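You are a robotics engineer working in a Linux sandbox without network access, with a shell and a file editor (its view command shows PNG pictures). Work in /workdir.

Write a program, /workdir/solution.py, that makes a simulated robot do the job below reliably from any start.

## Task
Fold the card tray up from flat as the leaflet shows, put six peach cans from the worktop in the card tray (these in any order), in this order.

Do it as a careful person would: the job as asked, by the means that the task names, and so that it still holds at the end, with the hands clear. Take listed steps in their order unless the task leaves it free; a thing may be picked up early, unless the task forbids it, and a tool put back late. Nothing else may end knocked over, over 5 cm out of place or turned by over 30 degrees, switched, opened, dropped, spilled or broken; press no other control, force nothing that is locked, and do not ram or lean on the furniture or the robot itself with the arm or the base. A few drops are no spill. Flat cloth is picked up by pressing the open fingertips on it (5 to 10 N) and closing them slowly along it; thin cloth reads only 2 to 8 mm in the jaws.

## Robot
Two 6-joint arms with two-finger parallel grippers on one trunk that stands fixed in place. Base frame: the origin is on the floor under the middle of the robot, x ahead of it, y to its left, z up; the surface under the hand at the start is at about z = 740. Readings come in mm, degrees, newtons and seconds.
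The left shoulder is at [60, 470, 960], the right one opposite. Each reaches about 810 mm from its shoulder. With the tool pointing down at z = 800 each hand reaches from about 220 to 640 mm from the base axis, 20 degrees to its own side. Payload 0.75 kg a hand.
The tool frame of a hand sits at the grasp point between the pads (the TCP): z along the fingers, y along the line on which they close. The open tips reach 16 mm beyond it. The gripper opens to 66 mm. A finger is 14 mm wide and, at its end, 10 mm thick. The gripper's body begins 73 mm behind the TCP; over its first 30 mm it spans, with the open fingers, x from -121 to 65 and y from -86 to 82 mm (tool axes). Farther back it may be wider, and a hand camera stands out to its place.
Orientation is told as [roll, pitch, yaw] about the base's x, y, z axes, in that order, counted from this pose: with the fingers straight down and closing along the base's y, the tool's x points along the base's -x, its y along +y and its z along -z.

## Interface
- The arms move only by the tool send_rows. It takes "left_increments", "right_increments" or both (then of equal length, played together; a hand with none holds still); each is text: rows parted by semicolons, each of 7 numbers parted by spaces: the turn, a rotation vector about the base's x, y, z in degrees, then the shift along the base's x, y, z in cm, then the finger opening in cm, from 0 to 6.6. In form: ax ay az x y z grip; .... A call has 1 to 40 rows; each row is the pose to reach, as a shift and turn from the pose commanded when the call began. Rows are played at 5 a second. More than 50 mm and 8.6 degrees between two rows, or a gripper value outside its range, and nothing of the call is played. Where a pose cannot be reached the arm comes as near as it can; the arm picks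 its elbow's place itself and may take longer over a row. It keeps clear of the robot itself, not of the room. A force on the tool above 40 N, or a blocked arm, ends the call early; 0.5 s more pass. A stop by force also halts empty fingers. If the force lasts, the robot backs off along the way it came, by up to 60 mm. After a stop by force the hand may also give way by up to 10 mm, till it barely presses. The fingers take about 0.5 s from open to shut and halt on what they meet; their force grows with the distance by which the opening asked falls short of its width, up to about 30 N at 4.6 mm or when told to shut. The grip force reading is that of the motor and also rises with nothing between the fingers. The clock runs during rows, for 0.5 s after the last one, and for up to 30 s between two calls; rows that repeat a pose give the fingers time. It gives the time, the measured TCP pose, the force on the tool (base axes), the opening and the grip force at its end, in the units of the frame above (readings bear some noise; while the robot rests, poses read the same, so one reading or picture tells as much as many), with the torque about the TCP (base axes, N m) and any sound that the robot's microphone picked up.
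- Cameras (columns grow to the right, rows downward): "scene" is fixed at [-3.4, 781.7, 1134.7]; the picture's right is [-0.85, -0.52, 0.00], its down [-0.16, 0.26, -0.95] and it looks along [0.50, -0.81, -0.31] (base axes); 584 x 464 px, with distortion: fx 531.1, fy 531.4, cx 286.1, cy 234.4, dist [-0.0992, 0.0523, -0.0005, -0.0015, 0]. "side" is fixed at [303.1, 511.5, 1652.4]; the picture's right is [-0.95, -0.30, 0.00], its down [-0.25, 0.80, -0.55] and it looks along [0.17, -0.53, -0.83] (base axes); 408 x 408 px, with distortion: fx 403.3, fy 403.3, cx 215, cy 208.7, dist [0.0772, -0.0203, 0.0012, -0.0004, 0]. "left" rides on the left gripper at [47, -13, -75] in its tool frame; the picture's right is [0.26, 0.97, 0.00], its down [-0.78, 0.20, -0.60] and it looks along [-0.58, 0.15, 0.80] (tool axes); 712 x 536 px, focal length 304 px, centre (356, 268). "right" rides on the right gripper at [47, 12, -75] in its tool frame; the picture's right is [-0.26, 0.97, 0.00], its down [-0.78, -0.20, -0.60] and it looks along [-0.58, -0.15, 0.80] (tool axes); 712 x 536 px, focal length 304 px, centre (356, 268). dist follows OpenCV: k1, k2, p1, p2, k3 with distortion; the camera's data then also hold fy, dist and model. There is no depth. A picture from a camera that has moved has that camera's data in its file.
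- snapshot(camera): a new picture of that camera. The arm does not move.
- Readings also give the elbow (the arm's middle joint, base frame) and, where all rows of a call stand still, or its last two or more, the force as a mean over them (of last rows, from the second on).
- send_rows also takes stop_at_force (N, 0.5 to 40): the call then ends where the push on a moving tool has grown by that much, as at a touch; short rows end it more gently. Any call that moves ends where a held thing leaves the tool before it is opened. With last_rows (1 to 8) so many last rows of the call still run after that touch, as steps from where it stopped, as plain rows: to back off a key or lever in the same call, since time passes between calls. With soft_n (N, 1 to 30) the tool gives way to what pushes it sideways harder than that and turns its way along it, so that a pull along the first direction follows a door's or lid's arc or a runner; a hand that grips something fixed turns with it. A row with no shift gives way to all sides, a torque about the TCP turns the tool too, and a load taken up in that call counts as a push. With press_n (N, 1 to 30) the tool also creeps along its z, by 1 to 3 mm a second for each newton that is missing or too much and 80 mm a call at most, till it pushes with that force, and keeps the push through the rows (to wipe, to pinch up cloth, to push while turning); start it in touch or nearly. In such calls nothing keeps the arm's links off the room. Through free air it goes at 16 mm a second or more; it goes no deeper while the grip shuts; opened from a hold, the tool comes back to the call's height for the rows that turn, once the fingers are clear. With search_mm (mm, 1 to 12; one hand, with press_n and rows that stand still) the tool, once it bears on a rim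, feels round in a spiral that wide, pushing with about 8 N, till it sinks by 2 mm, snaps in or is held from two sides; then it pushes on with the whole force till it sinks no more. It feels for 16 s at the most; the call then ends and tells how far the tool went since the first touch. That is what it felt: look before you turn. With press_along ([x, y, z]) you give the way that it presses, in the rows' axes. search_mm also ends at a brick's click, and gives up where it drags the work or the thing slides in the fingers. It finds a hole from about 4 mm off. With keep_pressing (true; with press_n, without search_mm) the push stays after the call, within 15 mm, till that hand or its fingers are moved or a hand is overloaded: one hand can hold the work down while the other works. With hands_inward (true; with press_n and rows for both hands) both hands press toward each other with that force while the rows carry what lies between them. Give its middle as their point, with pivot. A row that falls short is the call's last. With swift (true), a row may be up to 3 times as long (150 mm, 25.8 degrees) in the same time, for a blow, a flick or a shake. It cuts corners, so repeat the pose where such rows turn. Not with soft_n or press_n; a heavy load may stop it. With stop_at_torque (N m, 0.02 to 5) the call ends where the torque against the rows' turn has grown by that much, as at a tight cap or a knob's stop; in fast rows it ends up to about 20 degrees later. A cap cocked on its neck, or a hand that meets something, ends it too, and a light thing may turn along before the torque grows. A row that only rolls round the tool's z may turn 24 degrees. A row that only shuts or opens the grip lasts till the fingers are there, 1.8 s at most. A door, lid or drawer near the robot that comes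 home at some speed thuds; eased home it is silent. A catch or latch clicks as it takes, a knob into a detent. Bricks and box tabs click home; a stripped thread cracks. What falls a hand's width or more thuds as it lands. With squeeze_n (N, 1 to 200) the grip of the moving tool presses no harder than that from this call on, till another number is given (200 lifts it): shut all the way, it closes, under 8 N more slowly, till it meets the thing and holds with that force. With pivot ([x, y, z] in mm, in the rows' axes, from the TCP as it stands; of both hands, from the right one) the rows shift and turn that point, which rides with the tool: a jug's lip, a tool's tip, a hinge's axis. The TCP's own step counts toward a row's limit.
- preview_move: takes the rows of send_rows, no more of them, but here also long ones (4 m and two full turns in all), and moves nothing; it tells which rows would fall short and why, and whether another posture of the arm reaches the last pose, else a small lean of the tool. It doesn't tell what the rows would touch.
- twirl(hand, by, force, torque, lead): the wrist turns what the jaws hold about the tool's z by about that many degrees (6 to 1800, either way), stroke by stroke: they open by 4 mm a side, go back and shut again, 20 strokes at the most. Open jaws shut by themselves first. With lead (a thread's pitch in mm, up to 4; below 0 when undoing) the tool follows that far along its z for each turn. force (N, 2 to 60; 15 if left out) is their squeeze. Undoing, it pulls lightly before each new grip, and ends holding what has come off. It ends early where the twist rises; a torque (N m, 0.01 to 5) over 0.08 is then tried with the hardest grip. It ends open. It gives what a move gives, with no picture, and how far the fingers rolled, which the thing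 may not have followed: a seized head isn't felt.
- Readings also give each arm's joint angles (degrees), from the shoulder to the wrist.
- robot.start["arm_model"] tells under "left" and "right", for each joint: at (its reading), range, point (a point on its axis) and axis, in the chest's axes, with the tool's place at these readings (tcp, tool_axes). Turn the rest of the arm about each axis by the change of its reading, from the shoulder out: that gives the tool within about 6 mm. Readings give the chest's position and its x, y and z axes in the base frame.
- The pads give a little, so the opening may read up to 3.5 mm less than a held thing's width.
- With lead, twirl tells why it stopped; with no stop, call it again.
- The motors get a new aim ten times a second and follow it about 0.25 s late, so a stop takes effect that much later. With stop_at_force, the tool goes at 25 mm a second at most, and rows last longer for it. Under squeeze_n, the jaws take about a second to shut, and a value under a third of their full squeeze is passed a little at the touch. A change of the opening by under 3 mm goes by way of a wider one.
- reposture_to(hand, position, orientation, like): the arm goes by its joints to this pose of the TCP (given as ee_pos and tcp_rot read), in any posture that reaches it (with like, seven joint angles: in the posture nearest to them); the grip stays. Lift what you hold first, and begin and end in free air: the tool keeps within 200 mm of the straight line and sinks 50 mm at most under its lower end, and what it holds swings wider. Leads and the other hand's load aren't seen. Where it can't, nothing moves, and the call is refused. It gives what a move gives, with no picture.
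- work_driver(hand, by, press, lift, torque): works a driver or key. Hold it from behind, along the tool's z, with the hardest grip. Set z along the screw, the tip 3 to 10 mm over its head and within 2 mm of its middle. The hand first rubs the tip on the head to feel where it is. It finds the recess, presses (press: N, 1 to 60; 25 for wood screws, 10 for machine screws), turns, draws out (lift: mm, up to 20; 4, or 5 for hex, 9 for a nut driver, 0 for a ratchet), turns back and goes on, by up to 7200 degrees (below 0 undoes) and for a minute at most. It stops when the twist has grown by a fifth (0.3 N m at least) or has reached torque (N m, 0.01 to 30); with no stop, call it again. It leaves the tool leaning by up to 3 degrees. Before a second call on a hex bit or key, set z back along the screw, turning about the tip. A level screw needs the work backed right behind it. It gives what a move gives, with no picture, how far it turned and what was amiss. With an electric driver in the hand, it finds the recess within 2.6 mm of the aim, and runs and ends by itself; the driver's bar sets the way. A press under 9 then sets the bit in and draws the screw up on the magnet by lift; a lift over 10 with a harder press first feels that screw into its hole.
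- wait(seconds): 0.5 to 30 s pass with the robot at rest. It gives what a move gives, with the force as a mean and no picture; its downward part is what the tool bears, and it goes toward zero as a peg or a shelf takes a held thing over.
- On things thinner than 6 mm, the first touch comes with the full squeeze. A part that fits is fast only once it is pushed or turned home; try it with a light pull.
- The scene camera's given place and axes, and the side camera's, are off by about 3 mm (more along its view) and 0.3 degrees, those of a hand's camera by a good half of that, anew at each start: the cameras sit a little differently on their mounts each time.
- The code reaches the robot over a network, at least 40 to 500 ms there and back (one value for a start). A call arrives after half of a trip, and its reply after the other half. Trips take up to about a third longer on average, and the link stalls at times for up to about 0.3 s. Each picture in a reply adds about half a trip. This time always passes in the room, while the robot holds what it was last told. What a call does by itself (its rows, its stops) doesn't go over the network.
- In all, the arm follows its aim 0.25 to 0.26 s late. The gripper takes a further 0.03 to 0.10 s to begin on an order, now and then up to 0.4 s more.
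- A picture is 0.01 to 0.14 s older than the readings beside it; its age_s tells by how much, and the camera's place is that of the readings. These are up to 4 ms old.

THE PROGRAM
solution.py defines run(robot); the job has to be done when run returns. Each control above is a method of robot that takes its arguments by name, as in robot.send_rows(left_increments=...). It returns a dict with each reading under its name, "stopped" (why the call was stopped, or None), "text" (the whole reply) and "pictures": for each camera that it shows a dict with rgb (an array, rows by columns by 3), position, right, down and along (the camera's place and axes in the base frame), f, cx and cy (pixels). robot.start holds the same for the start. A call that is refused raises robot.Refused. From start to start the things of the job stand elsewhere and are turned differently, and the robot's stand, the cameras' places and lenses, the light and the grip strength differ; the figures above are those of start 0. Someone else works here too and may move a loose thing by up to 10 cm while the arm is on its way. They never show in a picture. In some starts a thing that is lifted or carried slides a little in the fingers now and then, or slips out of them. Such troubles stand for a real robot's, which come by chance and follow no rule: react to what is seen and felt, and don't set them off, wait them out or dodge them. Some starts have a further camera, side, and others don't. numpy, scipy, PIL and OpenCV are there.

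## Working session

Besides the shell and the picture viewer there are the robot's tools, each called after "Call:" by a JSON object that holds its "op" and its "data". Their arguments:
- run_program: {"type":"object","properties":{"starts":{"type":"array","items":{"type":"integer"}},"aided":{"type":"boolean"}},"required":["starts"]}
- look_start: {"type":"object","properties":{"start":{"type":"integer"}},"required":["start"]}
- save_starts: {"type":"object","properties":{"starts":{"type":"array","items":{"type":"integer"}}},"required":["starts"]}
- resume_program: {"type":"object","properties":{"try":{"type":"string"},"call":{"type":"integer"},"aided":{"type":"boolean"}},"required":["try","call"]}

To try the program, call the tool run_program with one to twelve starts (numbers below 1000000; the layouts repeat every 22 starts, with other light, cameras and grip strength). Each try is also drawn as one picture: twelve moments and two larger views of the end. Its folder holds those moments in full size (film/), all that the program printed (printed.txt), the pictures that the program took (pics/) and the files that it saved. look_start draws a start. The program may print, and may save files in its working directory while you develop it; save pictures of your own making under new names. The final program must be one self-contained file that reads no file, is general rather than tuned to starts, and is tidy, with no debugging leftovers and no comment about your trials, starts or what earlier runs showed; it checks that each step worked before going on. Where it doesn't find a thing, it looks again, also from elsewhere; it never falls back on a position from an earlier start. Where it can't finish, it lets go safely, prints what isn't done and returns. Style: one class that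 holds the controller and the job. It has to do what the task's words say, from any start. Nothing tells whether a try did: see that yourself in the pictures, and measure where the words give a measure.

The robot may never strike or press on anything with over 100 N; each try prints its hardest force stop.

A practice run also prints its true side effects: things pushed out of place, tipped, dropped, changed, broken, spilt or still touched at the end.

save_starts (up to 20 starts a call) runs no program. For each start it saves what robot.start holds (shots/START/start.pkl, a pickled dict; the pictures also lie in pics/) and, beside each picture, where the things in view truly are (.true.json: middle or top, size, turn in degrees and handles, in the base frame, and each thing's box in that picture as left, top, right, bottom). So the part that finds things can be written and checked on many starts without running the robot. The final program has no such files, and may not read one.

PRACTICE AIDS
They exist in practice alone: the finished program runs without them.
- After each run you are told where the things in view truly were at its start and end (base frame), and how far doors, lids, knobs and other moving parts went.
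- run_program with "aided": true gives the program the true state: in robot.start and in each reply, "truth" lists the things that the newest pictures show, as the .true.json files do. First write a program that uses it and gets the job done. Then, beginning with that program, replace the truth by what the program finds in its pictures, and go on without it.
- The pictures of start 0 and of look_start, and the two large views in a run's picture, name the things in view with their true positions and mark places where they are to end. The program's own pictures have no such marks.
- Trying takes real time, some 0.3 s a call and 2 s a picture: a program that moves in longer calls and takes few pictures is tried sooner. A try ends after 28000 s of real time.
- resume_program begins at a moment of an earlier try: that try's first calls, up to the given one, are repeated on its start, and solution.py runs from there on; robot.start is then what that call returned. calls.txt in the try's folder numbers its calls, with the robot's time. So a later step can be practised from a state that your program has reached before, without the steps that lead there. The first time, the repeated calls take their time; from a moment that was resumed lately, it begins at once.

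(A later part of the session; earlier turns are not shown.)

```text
truly, parts that move: card tray right back ear turns from 90 (shut) to 0 (open) degrees: 0 at the start, 0 to 0 on the way, 0 at the end; card tray right outer wall turns from 90 (shut) to 0 (open) degrees: 0 at the start, 0 to 0.3 on the way, 0.3 at the end; card tray right wall top turns from 90 (shut) to 0 (open) degrees: 0 at the start, 0 to 0 on the way, -0 at the end; card tray right inner wall turns from 90 (shut) to 0 (open) degrees: 0 at the start, 0 to 0 on the way, -0 at the end; card tray left back ear turns from 90 (shut) to 0 (open) degrees: 0 at the start, 0 to 0 on the way, 0 at the end; card tray left inner wall turns from 90 (shut) to 0 (open) degrees: 0 at the start, 0 to 0 on the way, -0 at the end; card tray right front ear turns from 90 (shut) to 0 (open) degrees: 0 at the start, 0 to 0 on the way, 0 at the end; card tray left wall top turns from 90 (shut) to 0 (open) degrees: 0 at the start, 0 to 0 on the way, -0 at the end
Traceback (most recent call last):
  File "solution.py", line 1342, in run
    try: b.set_out(); b.compare(); b.work()
                                   ~~~~~~^^
  File "solution.py", line 1229, in work
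    self.survey()
    ~~~~~~~~~~~^^
  File "solution.py", line 1323, in survey
    Dev.survey(s)
    ~~~~~~~~~~^^^
  File "solution.py", line 1314, in survey
    TrayJob.survey(s); s.save()
                       ~~~~~~^^
  File "solution.py", line 1295, in save
    pickle.dump(d, open(f'state{s.n}.pkl', 'wb')); log('STATE', s.n, tag)
    ~~~~~~~~~~~^^^^^^^^^^^^^^^^^^^^^^^^^^^^^^^^^^
_pickle.PicklingError: Can't pickle <class '<run_path>.Row'>: import of module '<run_path>' failed

start 103: the program crashed; ended at 72 s after 46 calls; force stops 0; side effects: none; picture: runs/051_start103/film.png
truly, at the start (base frame, mm): card tray middle [426.0, -37.0, 741.0], turned -82.0 degrees; peach can middle [399.0, -359.0, 785.0], turned -63.0 degrees; card tray inside top [430.0, -37.0, 743.0], turned -82.0 degrees; peach can middle [310.0, -382.0, 785.0], turned -109.0 degrees; peach can middle [540.0, -335.0, 785.0], turned -132.0 degrees; peach can middle [402.0, 271.0, 785.0], turned -69.0 degrees; peach can middle [314.0, 264.0, 785.0], turned -133.0 degrees; peach can middle [579.0, 271.0, 785.0], turned -44.0 degrees; card tray right inner wall middle [452.0, -235.0, 741.0], turned to 0.0 degrees (shut 90.0, open 0.0); card tray left front ear middle [306.0, 92.0, 741.0], turned to 0.0 degrees (shut 90.0, open 0.0); card tray right wall top middle [449.0, -206.0, 741.0], turned to 0.0 degrees (shut 90.0, open 0.0); card tray left outer wall middle [408.0, 102.0, 741.0], turned to 0.0 degrees (shut 90.0, open 0.0); card tray left wall top middle [404.0, 131.0, 741.0], turned to 0.0 degrees (shut 90.0, open 0.0); card tray left inner wall middle [400.0, 160.0, 741.0], turned to 0.0 degrees (shut 90.0, open 0.0); card tray right outer wall middle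 [445.0, -176.0, 741.0], turned to 0.0 degrees (shut 90.0, open 0.0); card tray right back ear middle [546.0, -167.0, 741.0], turned to 0.0 degrees (shut 90.0, open 0.0)
truly, at the end (base frame, mm): card tray middle [426.0, -37.0, 741.0], turned -82.0 degrees; peach can middle [462.0, -31.0, 788.0], turned 16.0 degrees; card tray inside top [430.0, -37.0, 743.0], turned -82.0 degrees; peach can middle [314.0, 264.0, 785.0], turned -133.0 degrees; peach can middle [540.0, -335.0, 785.0], turned -132.0 degrees; peach can middle [402.0, 271.0, 785.0], turned -69.0 degrees; peach can middle [579.0, 271.0, 785.0], turned -44.0 degrees; peach can middle [399.0, -359.0, 785.0], turned -63.0 degrees; card tray left outer wall middle [408.0, 102.0, 742.0], turned to 0.0 degrees (shut 90.0, open 0.0); card tray left wall top middle [404.0, 131.0, 742.0], turned to -0.0 degrees (shut 90.0, open 0.0); card tray right front ear middle [344.0, -194.0, 742.0], turned to 0.0 degrees (shut 90.0, open 0.0); card tray right outer wall middle [445.0, -176.0, 742.0], turned to 0.0 degrees (shut 90.0, open 0.0); card tray left front ear middle [306.0, 92.0, 742.0], turned to 0.0 degrees (shut 90.0, open 0.0); card tray right wall top middle [449.0, -206.0, 742.0], turned to -0.0 degrees (shut 90.0, open 0.0); card tray left inner wall middle [400.0, 160.0, 742.0], turned to -0.0 degrees (shut 90.0, open 0.0); card tray front wall middle [324.0, -51.0, 741.0], turned to 0.0 degrees (shut 90.0, open 0.0)
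truly, parts that move: card tray right inner wall turns from 90 (shut) to 0 (open) degrees: 0 at the start, 0 to 0 on the way, 0 at the end; card tray left front ear turns from 90 (shut) to 0 (open) degrees: 0 at the start, 0 to 0 on the way, 0 at the end; card tray right wall top turns from 90 (shut) to 0 (open) degrees: 0 at the start, 0 to 0 on the way, -0 at the end; card tray left outer wall turns from 90 (shut) to 0 (open) degrees: 0 at the start, 0 to 0 on the way, 0 at the end; card tray left wall top turns from 90 (shut) to 0 (open) degrees: 0 at the start, 0 to 0 on the way, -0 at the end; card tray left inner wall turns from 90 (shut) to 0 (open) degrees: 0 at the start, 0 to 0 on the way, -0 at the end; card tray right outer wall turns from 90 (shut) to 0 (open) degrees: 0 at the start, 0 to 0 on the way, 0 at the end; card tray right back ear turns from 90 (shut) to 0 (open) degrees: 0 at the start, 0 to 0 on the way, 0 at the end
Traceback (most recent call last):
  File "solution.py", line 1342, in run
    try: b.set_out(); b.compare(); b.work()
                                   ~~~~~~^^
  File "solution.py", line 1229, in work
    self.survey()
    ~~~~~~~~~~~^^
  File "solution.py", line 1323, in survey
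    Dev.survey(s)
    ~~~~~~~~~~^^^
  File "solution.py", line 1314, in survey
    TrayJob.survey(s); s.save()
                       ~~~~~~^^
  File "solution.py", line 1295, in save
    pickle.dump(d, open(f'state{s.n}.pkl', 'wb')); log('STATE', s.n, tag)
    ~~~~~~~~~~~^^^^^^^^^^^^^^^^^^^^^^^^^^^^^^^^^^
_pickle.PicklingError: Can't pickle <class '<run_path>.Row'>: import of module '<run_path>' failed

start 104: the program crashed; ended at 152 s after 82 calls; force stops 1, the hardest at 40 N; side effects: none; picture: runs/051_start104/film.png
truly, at the start (base frame, mm): card tray middle [438.0, 41.0, 741.0], turned -132.0 degrees; peach can middle [272.0, 355.0, 785.0], turned -134.0 degrees; card tray inside top [441.0, 38.0, 743.0], turned -132.0 degrees; peach can middle [371.0, 298.0, 785.0], turned -67.0 degrees; peach can middle [267.0, -338.0, 785.0], turned -95.0 degrees; peach can middle [280.0, 269.0, 785.0], turned -87.0 degrees; peach can middle [342.0, -311.0, 785.0], turned -82.0 degrees; peach can middle [459.0, -322.0, 785.0], turned -113.0 degrees; card tray front wall middle [361.0, 110.0, 741.0], turned to 0.0 degrees (shut 90.0, open 0.0); card tray left front ear middle [458.0, 216.0, 741.0], turned to 0.0 degrees (shut 90.0, open 0.0); card tray right wall top middle [325.0, -86.0, 741.0], turned to 0.0 degrees (shut 90.0, open 0.0); card tray right inner wall middle [305.0, -108.0, 741.0], turned to 0.0 degrees (shut 90.0, open 0.0); card tray right outer wall middle [345.0, -64.0, 741.0], turned to 0.0 degrees (shut 90.0, open 0.0); card tray right back ear middle [418.0, -135.0, 741.0], turned to 0.0 degrees (shut 90.0, open 0.0); card tray left outer wall middle [531.0, 145.0, 741.0], turned to 0.0 degrees (shut 90.0, open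 0.0); card tray right front ear middle [266.0, 1.0, 741.0], turned to 0.0 degrees (shut 90.0, open 0.0)
truly, at the end (base frame, mm): card tray middle [415.0, 21.0, 741.0], turned -96.0 degrees; peach can middle [452.0, 17.0, 788.0], turned -24.0 degrees; card tray inside top [419.0, 21.0, 743.0], turned -96.0 degrees; peach can middle [371.0, 298.0, 785.0], turned -67.0 degrees; peach can middle [272.0, 355.0, 785.0], turned -134.0 degrees; peach can middle [280.0, 269.0, 785.0], turned -87.0 degrees; peach can middle [342.0, -311.0, 785.0], turned -82.0 degrees; peach can middle [459.0, -322.0, 785.0], turned -113.0 degrees; card tray right outer wall middle [399.0, -118.0, 742.0], turned to 0.1 degrees (shut 90.0, open 0.0); card tray left outer wall middle [431.0, 160.0, 742.0], turned to 0.1 degrees (shut 90.0, open 0.0); card tray left front ear middle [330.0, 176.0, 742.0], turned to 0.0 degrees (shut 90.0, open 0.0); card tray right wall top middle [396.0, -148.0, 742.0], turned to -0.0 degrees (shut 90.0, open 0.0); card tray left wall top middle [434.0, 190.0, 742.0], turned to -0.0 degrees (shut 90.0, open 0.0); card tray right front ear middle [298.0, -111.0, 742.0], turned to 0.2 degrees (shut 90.0, open 0.0); card tray right inner wall middle [393.0, -177.0, 742.0], turned to -0.0 degrees (shut 90.0, open 0.0); card tray front wall middle [312.0, 33.0, 742.0], turned to 0.2 degrees (shut 90.0, open 0.0)
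truly, parts that move: card tray front wall turns from 90 (shut) to 0 (open) degrees: 0 at the start, 0 to 0.2 on the way, 0.2 at the end; card tray left front ear turns from 90 (shut) to 0 (open) degrees: 0 at the start, 0 to 0 on the way, 0 at the end; card tray right wall top turns from 90 (shut) to 0 (open) degrees: 0 at the start, 0 to 0 on the way, -0 at the end; card tray right inner wall turns from 90 (shut) to 0 (open) degrees: 0 at the start, 0 to 0 on the way, -0 at the end; card tray right outer wall turns from 90 (shut) to 0 (open) degrees: 0 at the start, 0 to 0.7 on the way, 0.1 at the end; card tray right back ear turns from 90 (shut) to 0 (open) degrees: 0 at the start, 0 to 0.3 on the way, 0.3 at the end; card tray left outer wall turns from 90 (shut) to 0 (open) degrees: 0 at the start, 0 to 0.3 on the way, 0.1 at the end; card tray right front ear turns from 90 (shut) to 0 (open) degrees: 0 at the start, 0 to 0.3 on the way, 0.2 at the end
Traceback (most recent call last):
  File "solution.py", line 1342, in run
    try: b.set_out(); b.compare(); b.work()
                                   ~~~~~~^^
  File "solution.py", line 1229, in work
    self.survey()
    ~~~~~~~~~~~^^
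  File "solution.py", line 1323, in survey
    Dev.survey(s)
    ~~~~~~~~~~^^^
  File "solution.py", line 1314, in survey
    TrayJob.survey(s); s.save()
                       ~~~~~~^^
  File "solution.py", line 1295, in save
    pickle.dump(d, open(f'state{s.n}.pkl', 'wb')); log('STATE', s.n, tag)
    ~~~~~~~~~~~^^^^^^^^^^^^^^^^^^^^^^^^^^^^^^^^^^
_pickle.PicklingError: Can't pickle <class '<run_path>.Row'>: import of module '<run_path>' failed

start 105: the program crashed; ended at 152 s after 85 calls; force stops 2, the hardest at 40 N; side effects: none; picture: runs/051_start105/film.png
truly, at the start (base frame, mm): card tray middle [414.0, 36.0, 741.0], turned -121.0 degrees; peach can middle [617.0, 225.0, 785.0], turned -81.0 degrees; card tray inside top [418.0, 34.0, 743.0], turned -121.0 degrees; peach can middle [309.0, -282.0, 785.0], turned -122.0 degrees; peach can middle [311.0, 295.0, 785.0], turned -130.0 degrees; peach can middle [405.0, -320.0, 785.0], turned -33.0 degrees; peach can middle [405.0, 309.0, 785.0], turned -80.0 degrees; peach can middle [490.0, -330.0, 785.0], turned -173.0 degrees; card tray left front ear middle [402.0, 212.0, 741.0], turned to 0.0 degrees (shut 90.0, open 0.0); card tray front wall middle [326.0, 89.0, 741.0], turned to 0.0 degrees (shut 90.0, open 0.0); card tray left outer wall middle [487.0, 155.0, 741.0], turned to 0.0 degrees (shut 90.0, open 0.0); card tray left wall top middle [502.0, 181.0, 741.0], turned to 0.0 degrees (shut 90.0, open 0.0); card tray right wall top middle [326.0, -110.0, 741.0], turned to 0.0 degrees (shut 90.0, open 0.0); card tray right outer wall middle [342.0, -84.0, 741.0], turned to 0.0 degrees (shut 90.0, open 0.0); card tray right inner wall middle [311.0, -135.0, 741.0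], turned to 0.0 degrees (shut 90.0, open 0.0); card tray left inner wall middle [517.0, 206.0, 741.0], turned to 0.0 degrees (shut 90.0, open 0.0)
truly, at the end (base frame, mm): card tray middle [405.0, 23.0, 741.0], turned -104.0 degrees; peach can middle [443.0, 14.0, 788.0], turned -46.0 degrees; card tray inside top [409.0, 22.0, 743.0], turned -104.0 degrees; peach can middle [311.0, 295.0, 785.0], turned -130.0 degrees; peach can middle [405.0, -320.0, 785.0], turned -33.0 degrees; peach can middle [405.0, 309.0, 785.0], turned -80.0 degrees; peach can middle [490.0, -330.0, 785.0], turned -173.0 degrees; peach can middle [617.0, 225.0, 785.0], turned -81.0 degrees; card tray right outer wall middle [371.0, -113.0, 742.0], turned to 0.1 degrees (shut 90.0, open 0.0); card tray left front ear middle [342.0, 188.0, 742.0], turned to 0.1 degrees (shut 90.0, open 0.0); card tray right wall top middle [364.0, -142.0, 742.0], turned to -0.0 degrees (shut 90.0, open 0.0); card tray left outer wall middle [440.0, 158.0, 742.0], turned to 0.0 degrees (shut 90.0, open 0.0); card tray front wall middle [305.0, 48.0, 742.0], turned to 0.2 degrees (shut 90.0, open 0.0); card tray right inner wall middle [357.0, -170.0, 742.0], turned to -0.0 degrees (shut 90.0, open 0.0); card tray right front ear middle [271.0, -92.0, 742.0], turned to 0.1 degrees (shut 90.0, open 0.0); card tray left wall top middle [447.0, 187.0, 742.0], turned to -0.0 degrees (shut 90.0, open 0.0)
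truly, parts that move: card tray left front ear turns from 90 (shut) to 0 (open) degrees: 0 at the start, 0 to 0.1 on the way, 0.1 at the end; card tray front wall turns from 90 (shut) to 0 (open) degrees: 0 at the start, 0 to 0.2 on the way, 0.2 at the end; card tray left outer wall turns from 90 (shut) to 0 (open) degrees: 0 at the start, 0 to 0.3 on the way, 0 at the end; card tray left wall top turns from 90 (shut) to 0 (open) degrees: 0 at the start, 0 to 0 on the way, -0 at the end; card tray right wall top turns from 90 (shut) to 0 (open) degrees: 0 at the start, 0 to 0 on the way, -0 at the end; card tray right outer wall turns from 90 (shut) to 0 (open) degrees: 0 at the start, 0 to 0.8 on the way, 0.1 at the end; card tray right inner wall turns from 90 (shut) to 0 (open) degrees: 0 at the start, 0 to 0 on the way, -0 at the end; card tray left inner wall turns from 90 (shut) to 0 (open) degrees: 0 at the start, 0 to 0 on the way, -0 at the end
Traceback (most recent call last):
  File "solution.py", line 1342, in run
    try: b.set_out(); b.compare(); b.work()
                                   ~~~~~~^^
  File "solution.py", line 1229, in work
    self.survey()
    ~~~~~~~~~~~^^
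  File "solution.py", line 1323, in survey
    Dev.survey(s)
    ~~~~~~~~~~^^^
  File "solution.py", line 1314, in survey
    TrayJob.survey(s); s.save()
                       ~~~~~~^^
  File "solution.py", line 1295, in save
    pickle.dump(d, open(f'state{s.n}.pkl', 'wb')); log('STATE', s.n, tag)
    ~~~~~~~~~~~^^^^^^^^^^^^^^^^^^^^^^^^^^^^^^^^^^
_pickle.PicklingError: Can't pickle <class '<run_path>.Row'>: import of module '<run_path>' failed

start 106: the program crashed; ended at 114 s after 57 calls; force stops 0; side effects: none; picture: runs/051_start106/film.png
truly, at the start (base frame, mm): card tray middle [458.0, -38.0, 741.0], turned -78.0 degrees; peach can middle [467.0, 234.0, 785.0], turned -92.0 degrees; card tray inside top [461.0, -37.0, 743.0], turned -78.0 degrees; peach can middle [628.0, 229.0, 785.0], turned -80.0 degrees; peach can middle [460.0, -352.0, 785.0], turned -73.0 degrees; peach can middle [567.0, -364.0, 785.0], turned -126.0 degrees; peach can middle [376.0, 306.0, 785.0], turned -140.0 degrees; peach can middle [380.0, -357.0, 785.0], turned -98.0 degrees; card tray right front ear middle [388.0, -201.0, 741.0], turned to 0.0 degrees (shut 90.0, open 0.0); card tray right outer wall middle [487.0, -175.0, 741.0], turned to 0.0 degrees (shut 90.0, open 0.0); card tray right wall top middle [493.0, -204.0, 741.0], turned to 0.0 degrees (shut 90.0, open 0.0); card tray front wall middle [357.0, -60.0, 741.0], turned to 0.0 degrees (shut 90.0, open 0.0); card tray right inner wall middle [499.0, -233.0, 741.0], turned to 0.0 degrees (shut 90.0, open 0.0); card tray left front ear middle [328.0, 82.0, 741.0], turned to 0.0 degrees (shut 90.0, open 0.0); card tray left wall top middle [422.0, 128.0, 741.0], turned to 0.0 degrees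 (shut 90.0, open 0.0); card tray left outer wall middle [428.0, 99.0, 741.0], turned to 0.0 degrees (shut 90.0, open 0.0)
truly, at the end (base frame, mm): card tray middle [413.0, -38.0, 741.0], turned -84.0 degrees; peach can middle [448.0, -35.0, 788.0], turned -75.0 degrees; card tray inside top [417.0, -38.0, 743.0], turned -84.0 degrees; peach can middle [628.0, 229.0, 785.0], turned -80.0 degrees; peach can middle [460.0, -352.0, 785.0], turned -73.0 degrees; peach can middle [567.0, -364.0, 785.0], turned -126.0 degrees; peach can middle [467.0, 234.0, 785.0], turned -92.0 degrees; peach can middle [380.0, -357.0, 785.0], turned -98.0 degrees; card tray left outer wall middle [398.0, 101.0, 742.0], turned to 0.0 degrees (shut 90.0, open 0.0); card tray right outer wall middle [427.0, -177.0, 742.0], turned to 0.0 degrees (shut 90.0, open 0.0); card tray left wall top middle [395.0, 131.0, 742.0], turned to -0.0 degrees (shut 90.0, open 0.0); card tray right front ear middle [326.0, -192.0, 742.0], turned to 0.0 degrees (shut 90.0, open 0.0); card tray left front ear middle [296.0, 95.0, 742.0], turned to 0.0 degrees (shut 90.0, open 0.0); card tray right wall top middle [430.0, -207.0, 742.0], turned to -0.0 degrees (shut 90.0, open 0.0); card tray left inner wall middle [392.0, 160.0, 742.0], turned to -0.0 degrees (shut 90.0, open 0.0); card tray front wall middle [310.0, -49.0, 742.0], turned to 0.1 degrees (shut 90.0, open 0.0)
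truly, parts that move: card tray right front ear turns from 90 (shut) to 0 (open) degrees: 0 at the start, 0 to 0 on the way, 0 at the end; card tray right outer wall turns from 90 (shut) to 0 (open) degrees: 0 at the start, 0 to 0 on the way, 0 at the end; card tray right wall top turns from 90 (shut) to 0 (open) degrees: 0 at the start, 0 to 0 on the way, -0 at the end; card tray front wall turns from 90 (shut) to 0 (open) degrees: 0 at the start, 0 to 0.1 on the way, 0.1 at the end; card tray right inner wall turns from 90 (shut) to 0 (open) degrees: 0 at the start, 0 to 0 on the way, -0 at the end; card tray left front ear turns from 90 (shut) to 0 (open) degrees: 0 at the start, 0 to 0 on the way, 0 at the end; card tray left wall top turns from 90 (shut) to 0 (open) degrees: 0 at the start, 0 to 0 on the way, -0 at the end; card tray left outer wall turns from 90 (shut) to 0 (open) degrees: 0 at the start, 0 to 0.1 on the way, 0 at the end
Traceback (most recent call last):
  File "solution.py", line 1342, in run
    try: b.set_out(); b.compare(); b.work()
                                   ~~~~~~^^
  File "solution.py", line 1229, in work
    self.survey()
    ~~~~~~~~~~~^^
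  File "solution.py", line 1323, in survey
    Dev.survey(s)
    ~~~~~~~~~~^^^
  File "solution.py", line 1314, in survey
    TrayJob.survey(s); s.save()
                       ~~~~~~^^
  File "solution.py", line 1295, in save
    pickle.dump(d, open(f'state{s.n}.pkl', 'wb')); log('STATE', s.n, tag)
    ~~~~~~~~~~~^^^^^^^^^^^^^^^^^^^^^^^^^^^^^^^^^^
_pickle.PicklingError: Can't pickle <class '<run_path>.Row'>: import of module '<run_path>' failed

start 107: the program crashed; ended at 109 s after 57 calls; force stops 0; side effects: none; picture: runs/051_start107/film.png
truly, at the start (base frame, mm): card tray middle [495.0, -4.0, 741.0], turned -89.0 degrees; peach can middle [669.0, 321.0, 785.0], turned -64.0 degrees; card tray inside top [499.0, -4.0, 743.0], turned -89.0 degrees; peach can middle [434.0, 354.0, 785.0], turned -161.0 degrees; peach can middle [505.0, -281.0, 785.0], turned -76.0 degrees; peach can middle [597.0, -305.0, 785.0], turned -136.0 degrees; peach can middle [422.0, 261.0, 785.0], turned -122.0 degrees; peach can middle [414.0, -315.0, 785.0], turned -116.0 degrees; card tray left front ear middle [390.0, 138.0, 741.0], turned to 0.0 degrees (shut 90.0, open 0.0); card tray front wall middle [392.0, -6.0, 741.0], turned to 0.0 degrees (shut 90.0, open 0.0); card tray left outer wall middle [492.0, 136.0, 741.0], turned to 0.0 degrees (shut 90.0, open 0.0); card tray left wall top middle [491.0, 166.0, 741.0], turned to 0.0 degrees (shut 90.0, open 0.0); card tray left inner wall middle [490.0, 196.0, 741.0], turned to 0.0 degrees (shut 90.0, open 0.0); card tray right front ear middle [397.0, -150.0, 741.0], turned to 0.0 degrees (shut 90.0, open 0.0); card tray right outer wall middle [498.0, -144.0, 741.0], turned to 0.0 degrees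 (shut 90.0, open 0.0); card tray right wall top middle [499.0, -173.0, 741.0], turned to 0.0 degrees (shut 90.0, open 0.0)
truly, at the end (base frame, mm): card tray middle [444.0, 0.0, 741.0], turned -90.0 degrees; peach can middle [482.0, -2.0, 788.0], turned -11.0 degrees; card tray inside top [448.0, 0.0, 743.0], turned -90.0 degrees; peach can middle [434.0, 354.0, 785.0], turned -161.0 degrees; peach can middle [505.0, -281.0, 785.0], turned -76.0 degrees; peach can middle [597.0, -305.0, 785.0], turned -136.0 degrees; peach can middle [422.0, 261.0, 785.0], turned -122.0 degrees; peach can middle [669.0, 321.0, 785.0], turned -64.0 degrees; card tray left outer wall middle [443.0, 140.0, 742.0], turned to 0.0 degrees (shut 90.0, open 0.0); card tray right outer wall middle [445.0, -140.0, 742.0], turned to 0.0 degrees (shut 90.0, open 0.0); card tray left front ear middle [341.0, 143.0, 742.0], turned to 0.0 degrees (shut 90.0, open 0.0); card tray left wall top middle [443.0, 170.0, 742.0], turned to -0.0 degrees (shut 90.0, open 0.0); card tray right front ear middle [343.0, -145.0, 742.0], turned to 0.0 degrees (shut 90.0, open 0.0); card tray right wall top middle [445.0, -170.0, 742.0], turned to -0.0 degrees (shut 90.0, open 0.0); card tray left inner wall middle [442.0, 199.0, 742.0], turned to -0.0 degrees (shut 90.0, open 0.0); card tray right inner wall middle [446.0, -199.0, 742.0], turned to -0.0 degrees (shut 90.0, open 0.0)
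truly, parts that move: card tray left front ear turns from 90 (shut) to 0 (open) degrees: 0 at the start, 0 to 0 on the way, 0 at the end; card tray front wall turns from 90 (shut) to 0 (open) degrees: 0 at the start, 0 to 0.1 on the way, 0.1 at the end; card tray left outer wall turns from 90 (shut) to 0 (open) degrees: 0 at the start, 0 to 0.1 on the way, 0 at the end; card tray left wall top turns from 90 (shut) to 0 (open) degrees: 0 at the start, 0 to 0 on the way, -0 at the end; card tray left inner wall turns from 90 (shut) to 0 (open) degrees: 0 at the start, 0 to 0 on the way, -0 at the end; card tray right front ear turns from 90 (shut) to 0 (open) degrees: 0 at the start, 0 to 0 on the way, 0 at the end; card tray right outer wall turns from 90 (shut) to 0 (open) degrees: 0 at the start, 0 to 0 on the way, 0 at the end; card tray right wall top turns from 90 (shut) to 0 (open) degrees: 0 at the start, 0 to 0 on the way, -0 at the end
Traceback (most recent call last):
  File "solution.py", line 1342, in run
    try: b.set_out(); b.compare(); b.work()
                                   ~~~~~~^^
  File "solution.py", line 1229, in work
    self.survey()
    ~~~~~~~~~~~^^
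  File "solution.py", line 1323, in survey
    Dev.survey(s)
    ~~~~~~~~~~^^^
  File "solution.py", line 1314, in survey
    TrayJob.survey(s); s.save()
                       ~~~~~~^^
  File "solution.py", line 1295, in save
    pickle.dump(d, open(f'state{s.n}.pkl', 'wb')); log('STATE', s.n, tag)
    ~~~~~~~~~~~^^^^^^^^^^^^^^^^^^^^^^^^^^^^^^^^^^
_pickle.PicklingError: Can't pickle <class '<run_path>.Row'>: import of module '<run_path>' failed

start 108: the program crashed; ended at 103 s after 57 calls; force stops 0; side effects: none; picture: runs/051_start108/film.png
truly, at the start (base frame, mm): card tray middle [501.0, -2.0, 741.0], turned 91.0 degrees; peach can middle [374.0, 260.0, 785.0], turned -151.0 degrees; card tray inside top [497.0, -2.0, 743.0], turned 91.0 degrees; peach can middle [597.0, -365.0, 785.0], turned -161.0 degrees; peach can middle [459.0, -358.0, 785.0], turned -65.0 degrees; peach can middle [378.0, -348.0, 785.0], turned -94.0 degrees; peach can middle [456.0, 263.0, 785.0], turned -90.0 degrees; peach can middle [662.0, 248.0, 785.0], turned -58.0 degrees; card tray right back ear middle [395.0, 140.0, 741.0], turned to 0.0 degrees (shut 90.0, open 0.0); card tray back wall middle [398.0, -4.0, 741.0], turned to 0.0 degrees (shut 90.0, open 0.0); card tray right outer wall middle [497.0, 138.0, 741.0], turned to 0.0 degrees (shut 90.0, open 0.0); card tray right wall top middle [496.0, 168.0, 741.0], turned to 0.0 degrees (shut 90.0, open 0.0); card tray right inner wall middle [496.0, 197.0, 741.0], turned to 0.0 degrees (shut 90.0, open 0.0); card tray left back ear middle [402.0, -149.0, 741.0], turned to 0.0 degrees (shut 90.0, open 0.0); card tray left inner wall middle [506.0, -201.0, 741.0], turned to 0.0 degrees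 (shut 90.0, open 0.0); card tray left wall top middle [505.0, -172.0, 741.0], turned to 0.0 degrees (shut 90.0, open 0.0)
truly, at the end (base frame, mm): card tray middle [444.0, -4.0, 741.0], turned 90.0 degrees; peach can middle [481.0, -5.0, 788.0], turned 116.0 degrees; card tray inside top [440.0, -4.0, 743.0], turned 90.0 degrees; peach can middle [597.0, -365.0, 785.0], turned -161.0 degrees; peach can middle [459.0, -358.0, 785.0], turned -65.0 degrees; peach can middle [378.0, -348.0, 785.0], turned -94.0 degrees; peach can middle [456.0, 263.0, 785.0], turned -90.0 degrees; peach can middle [662.0, 248.0, 785.0], turned -58.0 degrees; card tray left outer wall middle [444.0, -144.0, 742.0], turned to 0.1 degrees (shut 90.0, open 0.0); card tray right outer wall middle [444.0, 136.0, 742.0], turned to 0.0 degrees (shut 90.0, open 0.0); card tray left back ear middle [342.0, -149.0, 742.0], turned to 0.0 degrees (shut 90.0, open 0.0); card tray right back ear middle [342.0, 140.0, 742.0], turned to 0.0 degrees (shut 90.0, open 0.0); card tray left wall top middle [444.0, -174.0, 742.0], turned to -0.0 degrees (shut 90.0, open 0.0); card tray right wall top middle [444.0, 166.0, 742.0], turned to -0.0 degrees (shut 90.0, open 0.0); card tray left inner wall middle [444.0, -204.0, 742.0], turned to -0.0 degrees (shut 90.0, open 0.0); card tray right inner wall middle [444.0, 195.0, 742.0], turned to -0.0 degrees (shut 90.0, open 0.0)
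truly, parts that move: card tray right back ear turns from 90 (shut) to 0 (open) degrees: 0 at the start, 0 to 0 on the way, 0 at the end; card tray back wall turns from 90 (shut) to 0 (open) degrees: 0 at the start, 0 to 0 on the way, 0 at the end; card tray right outer wall turns from 90 (shut) to 0 (open) degrees: 0 at the start, 0 to 0 on the way, 0 at the end; card tray right wall top turns from 90 (shut) to 0 (open) degrees: 0 at the start, 0 to 0 on the way, -0 at the end; card tray right inner wall turns from 90 (shut) to 0 (open) degrees: 0 at the start, 0 to 0 on the way, -0 at the end; card tray left back ear turns from 90 (shut) to 0 (open) degrees: 0 at the start, 0 to 0 on the way, 0 at the end; card tray left inner wall turns from 90 (shut) to 0 (open) degrees: 0 at the start, 0 to 0 on the way, -0 at the end; card tray left wall top turns from 90 (shut) to 0 (open) degrees: 0 at the start, 0 to 0 on the way, -0 at the end
Traceback (most recent call last):
  File "solution.py", line 1342, in run
    try: b.set_out(); b.compare(); b.work()
                                   ~~~~~~^^
  File "solution.py", line 1229, in work
    self.survey()
    ~~~~~~~~~~~^^
  File "solution.py", line 1323, in survey
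    Dev.survey(s)
    ~~~~~~~~~~^^^
  File "solution.py", line 1314, in survey
    TrayJob.survey(s); s.save()
                       ~~~~~~^^
  File "solution.py", line 1295, in save
    pickle.dump(d, open(f'state{s.n}.pkl', 'wb')); log('STATE', s.n, tag)
    ~~~~~~~~~~~^^^^^^^^^^^^^^^^^^^^^^^^^^^^^^^^^^
_pickle.PicklingError: Can't pickle <class '<run_path>.Row'>: import of module '<run_path>' failed

start 109: the program crashed; ended at 127 s after 57 calls; force stops 0; side effects: none; picture: runs/051_start109/film.png
truly, at the start (base frame, mm): card tray middle [454.0, 61.0, 741.0], turned 88.0 degrees; peach can middle [533.0, -313.0, 785.0], turned -169.0 degrees; card tray inside top [450.0, 61.0, 743.0], turned 88.0 degrees; peach can middle [406.0, 321.0, 785.0], turned -105.0 degrees; peach can middle [574.0, 290.0, 785.0], turned -57.0 degrees; peach can middle [317.0, -280.0, 785.0], turned -113.0 degrees; peach can middle [309.0, 325.0, 785.0], turned -138.0 degrees; peach can middle [415.0, -296.0, 785.0], turned -88.0 degrees; card tray left inner wall middle [448.0, -139.0, 741.0], turned to 0.0 degrees (shut 90.0, open 0.0); card tray left wall top middle [449.0, -109.0, 741.0], turned to 0.0 degrees (shut 90.0, open 0.0); card tray left back ear middle [348.0, -81.0, 741.0], turned to 0.0 degrees (shut 90.0, open 0.0); card tray left outer wall middle [450.0, -79.0, 741.0], turned to 0.0 degrees (shut 90.0, open 0.0); card tray right back ear middle [357.0, 208.0, 741.0], turned to 0.0 degrees (shut 90.0, open 0.0); card tray right outer wall middle [458.0, 201.0, 741.0], turned to 0.0 degrees (shut 90.0, open 0.0); card tray right wall top middle [459.0, 230.0, 741.0], turned to 0.0 degrees (shut 90.0, open 0.0); card tray right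 inner wall middle [460.0, 260.0, 741.0], turned to 0.0 degrees (shut 90.0, open 0.0)
truly, at the end (base frame, mm): card tray middle [408.0, 41.0, 741.0], turned 87.0 degrees; peach can middle [446.0, 37.0, 788.0], turned -159.0 degrees; card tray inside top [404.0, 41.0, 743.0], turned 87.0 degrees; peach can middle [406.0, 321.0, 785.0], turned -105.0 degrees; peach can middle [574.0, 290.0, 785.0], turned -57.0 degrees; peach can middle [317.0, -280.0, 785.0], turned -113.0 degrees; peach can middle [415.0, -296.0, 785.0], turned -88.0 degrees; peach can middle [533.0, -313.0, 785.0], turned -169.0 degrees; card tray left outer wall middle [402.0, -99.0, 742.0], turned to 0.3 degrees (shut 90.0, open 0.0); card tray right outer wall middle [415.0, 181.0, 742.0], turned to 0.0 degrees (shut 90.0, open 0.0); card tray left wall top middle [401.0, -128.0, 742.0], turned to -0.0 degrees (shut 90.0, open 0.0); card tray left back ear middle [300.0, -98.0, 742.0], turned to 0.0 degrees (shut 90.0, open 0.0); card tray right back ear middle [313.0, 190.0, 742.0], turned to 0.0 degrees (shut 90.0, open 0.0); card tray right wall top middle [416.0, 211.0, 742.0], turned to -0.0 degrees (shut 90.0, open 0.0); card tray left inner wall middle [399.0, -158.0, 742.0], turned to -0.0 degrees (shut 90.0, open 0.0); card tray right inner wall middle [417.0, 240.0, 742.0], turned to -0.0 degrees (shut 90.0, open 0.0)
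truly, parts that move: card tray left inner wall turns from 90 (shut) to 0 (open) degrees: 0 at the start, 0 to 0 on the way, -0 at the end; card tray left wall top turns from 90 (shut) to 0 (open) degrees: 0 at the start, 0 to 0 on the way, -0 at the end; card tray left back ear turns from 90 (shut) to 0 (open) degrees: 0 at the start, 0 to 0 on the way, 0 at the end; card tray left outer wall turns from 90 (shut) to 0 (open) degrees: 0 at the start, 0 to 0.3 on the way, 0.3 at the end; card tray right back ear turns from 90 (shut) to 0 (open) degrees: 0 at the start, 0 to 0 on the way, 0 at the end; card tray right outer wall turns from 90 (shut) to 0 (open) degrees: 0 at the start, 0 to 0 on the way, 0 at the end; card tray right wall top turns from 90 (shut) to 0 (open) degrees: 0 at the start, 0 to 0 on the way, -0 at the end; card tray right inner wall turns from 90 (shut) to 0 (open) degrees: 0 at the start, 0 to 0 on the way, -0 at the end
Traceback (most recent call last):
  File "solution.py", line 1342, in run
    try: b.set_out(); b.compare(); b.work()
                                   ~~~~~~^^
  File "solution.py", line 1229, in work
    self.survey()
    ~~~~~~~~~~~^^
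  File "solution.py", line 1323, in survey
    Dev.survey(s)
    ~~~~~~~~~~^^^
  File "solution.py", line 1314, in survey
    TrayJob.survey(s); s.save()
                       ~~~~~~^^
  File "solution.py", line 1295, in save
    pickle.dump(d, open(f'state{s.n}.pkl', 'wb')); log('STATE', s.n, tag)
    ~~~~~~~~~~~^^^^^^^^^^^^^^^^^^^^^^^^^^^^^^^^^^
_pickle.PicklingError: Can't pickle <class '<run_path>.Row'>: import of module '<run_path>' failed

start 110: the program crashed; ended at 121 s after 68 calls; force stops 0; side effects: none; picture: runs/051_start110/film.png
truly, at the start (base frame, mm): card tray middle [486.0, -35.0, 741.0], turned -98.0 degrees; peach can middle [584.0, -306.0, 785.0], turned -161.0 degrees; card tray inside top [490.0, -36.0, 743.0], turned -98.0 degrees; peach can middle [546.0, 298.0, 785.0], turned -38.0 degrees; peach can middle [375.0, 328.0, 785.0], turned -143.0 degrees; peach can middle [364.0, -350.0, 785.0], turned -95.0 degrees; peach can middle [437.0, -324.0, 785.0], turned -88.0 degrees; peach can middle [462.0, 326.0, 785.0], turned -83.0 degrees; card tray right front ear middle [365.0, -163.0, 741.0], turned to 0.0 degrees (shut 90.0, open 0.0); card tray left front ear middle [406.0, 122.0, 741.0], turned to 0.0 degrees (shut 90.0, open 0.0); card tray right inner wall middle [458.0, -232.0, 741.0], turned to 0.0 degrees (shut 90.0, open 0.0); card tray right wall top middle [462.0, -203.0, 741.0], turned to 0.0 degrees (shut 90.0, open 0.0); card tray right outer wall middle [466.0, -174.0, 741.0], turned to 0.0 degrees (shut 90.0, open 0.0); card tray front wall middle [384.0, -20.0, 741.0], turned to 0.0 degrees (shut 90.0, open 0.0); card tray left outer wall middle [506.0, 104.0, 741.0], turned to 0.0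 degrees (shut 90.0, open 0.0); card tray left wall top middle [510.0, 133.0, 741.0], turned to 0.0 degrees (shut 90.0, open 0.0)
truly, at the end (base frame, mm): card tray middle [425.0, -7.0, 741.0], turned -91.0 degrees; peach can middle [462.0, -7.0, 788.0], turned -10.0 degrees; card tray inside top [429.0, -7.0, 743.0], turned -91.0 degrees; peach can middle [546.0, 298.0, 785.0], turned -38.0 degrees; peach can middle [375.0, 328.0, 785.0], turned -143.0 degrees; peach can middle [437.0, -324.0, 785.0], turned -88.0 degrees; peach can middle [462.0, 326.0, 785.0], turned -83.0 degrees; peach can middle [584.0, -306.0, 785.0], turned -161.0 degrees; card tray left outer wall middle [427.0, 133.0, 742.0], turned to 0.2 degrees (shut 90.0, open 0.0); card tray right outer wall middle [424.0, -147.0, 742.0], turned to 0.1 degrees (shut 90.0, open 0.0); card tray left front ear middle [325.0, 138.0, 742.0], turned to 0.0 degrees (shut 90.0, open 0.0); card tray left wall top middle [427.0, 162.0, 742.0], turned to -0.0 degrees (shut 90.0, open 0.0); card tray right front ear middle [322.0, -151.0, 742.0], turned to 0.0 degrees (shut 90.0, open 0.0); card tray right wall top middle [423.0, -177.0, 742.0], turned to -0.0 degrees (shut 90.0, open 0.0); card tray left inner wall middle [428.0, 192.0, 742.0], turned to -0.0 degrees (shut 90.0, open 0.0); card tray right inner wall middle [423.0, -207.0, 742.0], turned to -0.0 degrees (shut 90.0, open 0.0)
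truly, parts that move: card tray right front ear turns from 90 (shut) to 0 (open) degrees: 0 at the start, 0 to 0 on the way, 0 at the end; card tray left front ear turns from 90 (shut) to 0 (open) degrees: 0 at the start, 0 to 0 on the way, 0 at the end; card tray right inner wall turns from 90 (shut) to 0 (open) degrees: 0 at the start, 0 to 0 on the way, -0 at the end; card tray right wall top turns from 90 (shut) to 0 (open) degrees: 0 at the start, 0 to 0 on the way, -0 at the end; card tray right outer wall turns from 90 (shut) to 0 (open) degrees: 0 at the start, 0 to 0.1 on the way, 0.1 at the end; card tray front wall turns from 90 (shut) to 0 (open) degrees: 0 at the start, 0 to 0.1 on the way, 0.1 at the end; card tray left outer wall turns from 90 (shut) to 0 (open) degrees: 0 at the start, 0 to 0.3 on the way, 0.2 at the end; card tray left wall top turns from 90 (shut) to 0 (open) degrees: 0 at the start, 0 to 0 on the way, -0 at the end
Traceback (most recent call last):
  File "solution.py", line 1342, in run
    try: b.set_out(); b.compare(); b.work()
                                   ~~~~~~^^
  File "solution.py", line 1229, in work
    self.survey()
    ~~~~~~~~~~~^^
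  File "solution.py", line 1323, in survey
    Dev.survey(s)
    ~~~~~~~~~~^^^
  File "solution.py", line 1314, in survey
    TrayJob.survey(s); s.save()
                       ~~~~~~^^
  File "solution.py", line 1295, in save
    pickle.dump(d, open(f'state{s.n}.pkl', 'wb')); log('STATE', s.n, tag)
    ~~~~~~~~~~~^^^^^^^^^^^^^^^^^^^^^^^^^^^^^^^^^^
_pickle.PicklingError: Can't pickle <class '<run_path>.Row'>: import of module '<run_path>' failed

start 111: the program crashed; ended at 170 s after 88 calls; force stops 3, the hardest at 40 N; side effects: none; picture: runs/051_start111/film.png
truly, at the start (base frame, mm): card tray middle [392.0, -11.0, 741.0], turned -119.0 degrees; peach can middle [530.0, -296.0, 785.0], turned -134.0 degrees; card tray inside top [395.0, -13.0, 743.0], turned -119.0 degrees; peach can middle [410.0, 297.0, 785.0], turned -90.0 degrees; peach can middle [327.0, 276.0, 785.0], turned -124.0 degrees; peach can middle [523.0, 326.0, 785.0], turned -34.0 degrees; peach can middle [303.0, -340.0, 785.0], turned -114.0 degrees; peach can middle [394.0, -289.0, 785.0], turned -49.0 degrees; card tray left front ear middle [373.0, 165.0, 741.0], turned to 0.0 degrees (shut 90.0, open 0.0); card tray front wall middle [302.0, 39.0, 741.0], turned to 0.0 degrees (shut 90.0, open 0.0); card tray left outer wall middle [460.0, 111.0, 741.0], turned to 0.0 degrees (shut 90.0, open 0.0); card tray right back ear middle [410.0, -187.0, 741.0], turned to 0.0 degrees (shut 90.0, open 0.0); card tray left wall top middle [474.0, 137.0, 741.0], turned to 0.0 degrees (shut 90.0, open 0.0); card tray right wall top middle [309.0, -159.0, 741.0], turned to 0.0 degrees (shut 90.0, open 0.0); card tray right inner wall middle [295.0, -185.0, 741.0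], turned to 0.0 degrees (shut 90.0, open 0.0); card tray right outer wall middle [324.0, -133.0, 741.0], turned to 0.0 degrees (shut 90.0, open 0.0)
truly, at the end (base frame, mm): card tray middle [390.0, -30.0, 741.0], turned -111.0 degrees; peach can middle [426.0, -42.0, 788.0], turned -115.0 degrees; card tray inside top [394.0, -32.0, 743.0], turned -111.0 degrees; peach can middle [410.0, 297.0, 785.0], turned -90.0 degrees; peach can middle [327.0, 276.0, 785.0], turned -124.0 degrees; peach can middle [523.0, 326.0, 785.0], turned -34.0 degrees; peach can middle [394.0, -289.0, 785.0], turned -49.0 degrees; peach can middle [530.0, -296.0, 785.0], turned -134.0 degrees; card tray right outer wall middle [340.0, -161.0, 742.0], turned to 0.2 degrees (shut 90.0, open 0.0); card tray right wall top middle [329.0, -189.0, 742.0], turned to -0.1 degrees (shut 90.0, open 0.0); card tray left front ear middle [347.0, 141.0, 742.0], turned to 0.2 degrees (shut 90.0, open 0.0); card tray front wall middle [294.0, 7.0, 742.0], turned to 0.3 degrees (shut 90.0, open 0.0); card tray right inner wall middle [319.0, -216.0, 742.0], turned to -0.0 degrees (shut 90.0, open 0.0); card tray left outer wall middle [441.0, 100.0, 742.0], turned to 0.1 degrees (shut 90.0, open 0.0); card tray right front ear middle [243.0, -128.0, 742.0], turned to 0.2 degrees (shut 90.0, open 0.0); card tray right back ear middle [433.0, -202.0, 742.0], turned to 0.5 degrees (shut 90.0, open 0.0)
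truly, parts that move: card tray left front ear turns from 90 (shut) to 0 (open) degrees: 0 at the start, 0 to 0.2 on the way, 0.2 at the end; card tray front wall turns from 90 (shut) to 0 (open) degrees: 0 at the start, 0 to 0.3 on the way, 0.3 at the end; card tray left outer wall turns from 90 (shut) to 0 (open) degrees: 0 at the start, 0 to 0.3 on the way, 0.1 at the end; card tray right back ear turns from 90 (shut) to 0 (open) degrees: 0 at the start, 0 to 0.6 on the way, 0.5 at the end; card tray left wall top turns from 90 (shut) to 0 (open) degrees: 0 at the start, 0 to 0 on the way, -0 at the end; card tray right wall top turns from 90 (shut) to 0 (open) degrees: 0 at the start, -0.1 to 0 on the way, -0.1 at the end; card tray right inner wall turns from 90 (shut) to 0 (open) degrees: 0 at the start, 0 to 0 on the way, -0 at the end; card tray right outer wall turns from 90 (shut) to 0 (open) degrees: 0 at the start, 0 to 0.6 on the way, 0.2 at the end
Traceback (most recent call last):
  File "solution.py", line 1342, in run
    try: b.set_out(); b.compare(); b.work()
                                   ~~~~~~^^
  File "solution.py", line 1229, in work
    self.survey()
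    ~~~~~~~~~~~^^
  File "solution.py", line 1323, in survey
    Dev.survey(s)
    ~~~~~~~~~~^^^
  File "solution.py", line 1314, in survey
    TrayJob.survey(s); s.save()
                       ~~~~~~^^
  File "solution.py", line 1295, in save
    pickle.dump(d, open(f'state{s.n}.pkl', 'wb')); log('STATE', s.n, tag)
    ~~~~~~~~~~~^^^^^^^^^^^^^^^^^^^^^^^^^^^^^^^^^^
_pickle.PicklingError: Can't pickle <class '<run_path>.Row'>: import of module '<run_path>' failed
```

```bash
cd /workdir
for n in 100 101 104 105 110 111; do echo "--$n"; grep -h -E "drag|INTERR|cans" runs/051_start$n/log.txt | cut -c1-110; done; grep -h look runs/051_start100/log.txt | tail -4; grep -h -A8 plan runs/051_start10[01]/log.txt | cut -c1-120
```

```text
--100
25 cans 507,-300(-3,-3) 651,-306(-2,-3) 507,270(-1,-1) 417,-345(-4,-3) 417,288(-1,0) 681,312(-2,-3)
25 == drag_flat (array([432.,   0.,   0.]),)
   31 dragged l(17,97,6) lag(3,-3,-1) F4 g0 r(-99,-54,5) lag(2,5,-0) F8 g0
36 == drag_flat (array([432.,   0.,   0.]),)
   42 dragged l(29,86,6) lag(4,-1,-1) F7 g0 r(-62,-77,5) lag(1,4,-0) F9 g0
47 == drag_flat (array([432.,   0.,   0.]),)
   53 dragged l(-36,90,5) lag(2,-2,-0) F8 g0 r(21,-88,4) lag(3,1,0) F10 g0
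--101
25 cans 507,-339(-1,5) 408,-342(0,4) 564,243(-4,4) 408,300(-2,3) 306,-315(0,13) 321,336(-8,-2)
25 == drag_flat (array([396., -35.,   0.]),)
   31 dragged l(-105,74,6) lag(-0,-4,-1) F10 g0 r(12,-69,4) lag(3,-1,0) F15 g0
36 == drag_flat (array([396., -35.,   0.]),)
   42 dragged l(-61,81,5) lag(-0,-4,-2) F7 g0 r(27,-84,4) lag(2,1,0) F14 g0
--104
25 cans 459,-324(0,-2) 372,297(1,-1) 342,-312(0,-1) 276,354(4,-1) 267,-342(0,-4) 285,270(5,1)
25 == drag_flat (array([414.,  15.,   0.]),)
31 INTERRUPTED stopped in row 14 (right hand): the force on the tool passed its limit at 40 N (the readings ar
39 == drag_flat (array([414.,  15.,   0.]),)
   45 dragged l(-84,44,6) lag(2,-4,-1) F7 g0 r(59,-79,5) lag(0,1,-0) F16 g0
50 == drag_flat (array([414.,  15.,   0.]),)
   56 dragged l(7,83,5) lag(1,-3,-0) F11 g0 r(-24,-103,5) lag(3,2,-0) F7 g0
--105
25 cans 492,-333(2,-3) 408,306(3,-3) 405,-321(0,-1) 621,225(4,0) 315,-279(6,3) 315,288(4,-7)
25 == drag_flat (array([402.,  30.,   0.]),)
31 INTERRUPTED stopped in row 5 (right hand): the force on the tool passed its limit at 40 N (the readings are
39 == drag_flat (array([408.,  20.,   0.]),)
45 INTERRUPTED stopped in row 4 (right hand): the force on the tool passed its limit at 40 N (the readings are
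53 == drag_flat (array([408.,  20.,   0.]),)
   59 dragged l(-9,92,5) lag(1,-1,-1) F10 g0 r(13,-96,6) lag(-3,3,-1) F9 g0
--110
25 cans 546,297(0,-1) 462,327(0,1) 438,-324(1,0) 582,-306(-2,0) 375,327(0,-1) 363,-348(-1,2)
25 == drag_flat (array([420.,  -5.,   0.]),)
   31 dragged l(-119,102,6) lag(1,-3,-1) F10 g0 r(-26,-60,6) lag(2,1,-1) F10 g0
36 == drag_flat (array([420.,  -5.,   0.]),)
   42 dragged l(-58,94,6) lag(1,-3,-1) F10 g0 r(18,-77,5) lag(2,1,-1) F10 g0
--111
25 cans 390,-285(-4,4) 528,-291(-2,5) 402,300(-8,3) 513,330(-10,4) 324,279(-3,3) 303,-339(0,1)
25 == drag_flat (array([396., -20.,   5.]),)
31 INTERRUPTED stopped in row 6 (right hand): the force on the tool passed its limit at 40 N (the readings are
39 == drag_flat (array([396., -20.,   5.]),)
45 INTERRUPTED stopped in row 3 (right hand): the force on the tool passed its limit at 40 N (the readings are
53 == drag_flat (array([396., -20.,   5.]),)
59 INTERRUPTED stopped in row 7 (right hand): the force on the tool passed its limit at 40 N (the readings are
51 look m611 f[68, 92, 248] at 437,-0,4 err [-1.9 -1.  -0.1  0.2] 
58 look m963 f[246, 249, 265] at 435,0,2 err [-2.1 -0.7 -0.1 -0. ] 
66 look m732 f[238, 194] at 435,0,2 err [-2.1 -0.6 -0.1 -0. ] 
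79 look m910 f[238, 245, 268] at 435,0,2 err [-2.  -0.6 -0.1 -0. ] 
58 plan right [ 417. -345.  740.] (37, 0) 13 99 50 20
   62 grip r(-30,-339,54) lag(2,-1,2) F7 g52
     can [([421.0, -342.0, 903.0], 1)] 419,-344,926
   64 up r(-28,-339,172) lag(0,-1,-1) F6 g52
66 look m732 f[238, 194] at 435,0,2 err [-2.1 -0.6 -0.1 -0. ] 
     can [([471.0, 2.0, 908.0], 1)] 468,1,931
   68 over r(36,3,177) lag(2,-2,-3) F12 g52
     can [([469.0, 1.0, 788.0], 1)] 467,-0,811
   74 down 0 r(35,2,57) lag(3,-1,1) F4 g52
--
47 plan right [ 306.  -315.   739.5] (37, 0) 13 32 45 10
   51 grip r(-83,-296,53) lag(1,2,3) F7 g52
     can [([308.0, -328.0, 904.0], 1)] 304,-326,927
   53 up r(-81,-296,173) lag(-1,1,-2) F6 g52
55 look m876 f[233, 223] at 403,-34,-3 err [-1.5  3.3 -0.4 -0.2] 
     can [([444.0, -37.0, 907.0], 1)] 439,-37,929
   57 over r(37,1,174) lag(0,-0,-1) F12 g52
     can [([442.0, -38.0, 788.0], 0)] 437,-37,810
   63 down 0 r(36,1,56) lag(2,0,2) F3 g52
```

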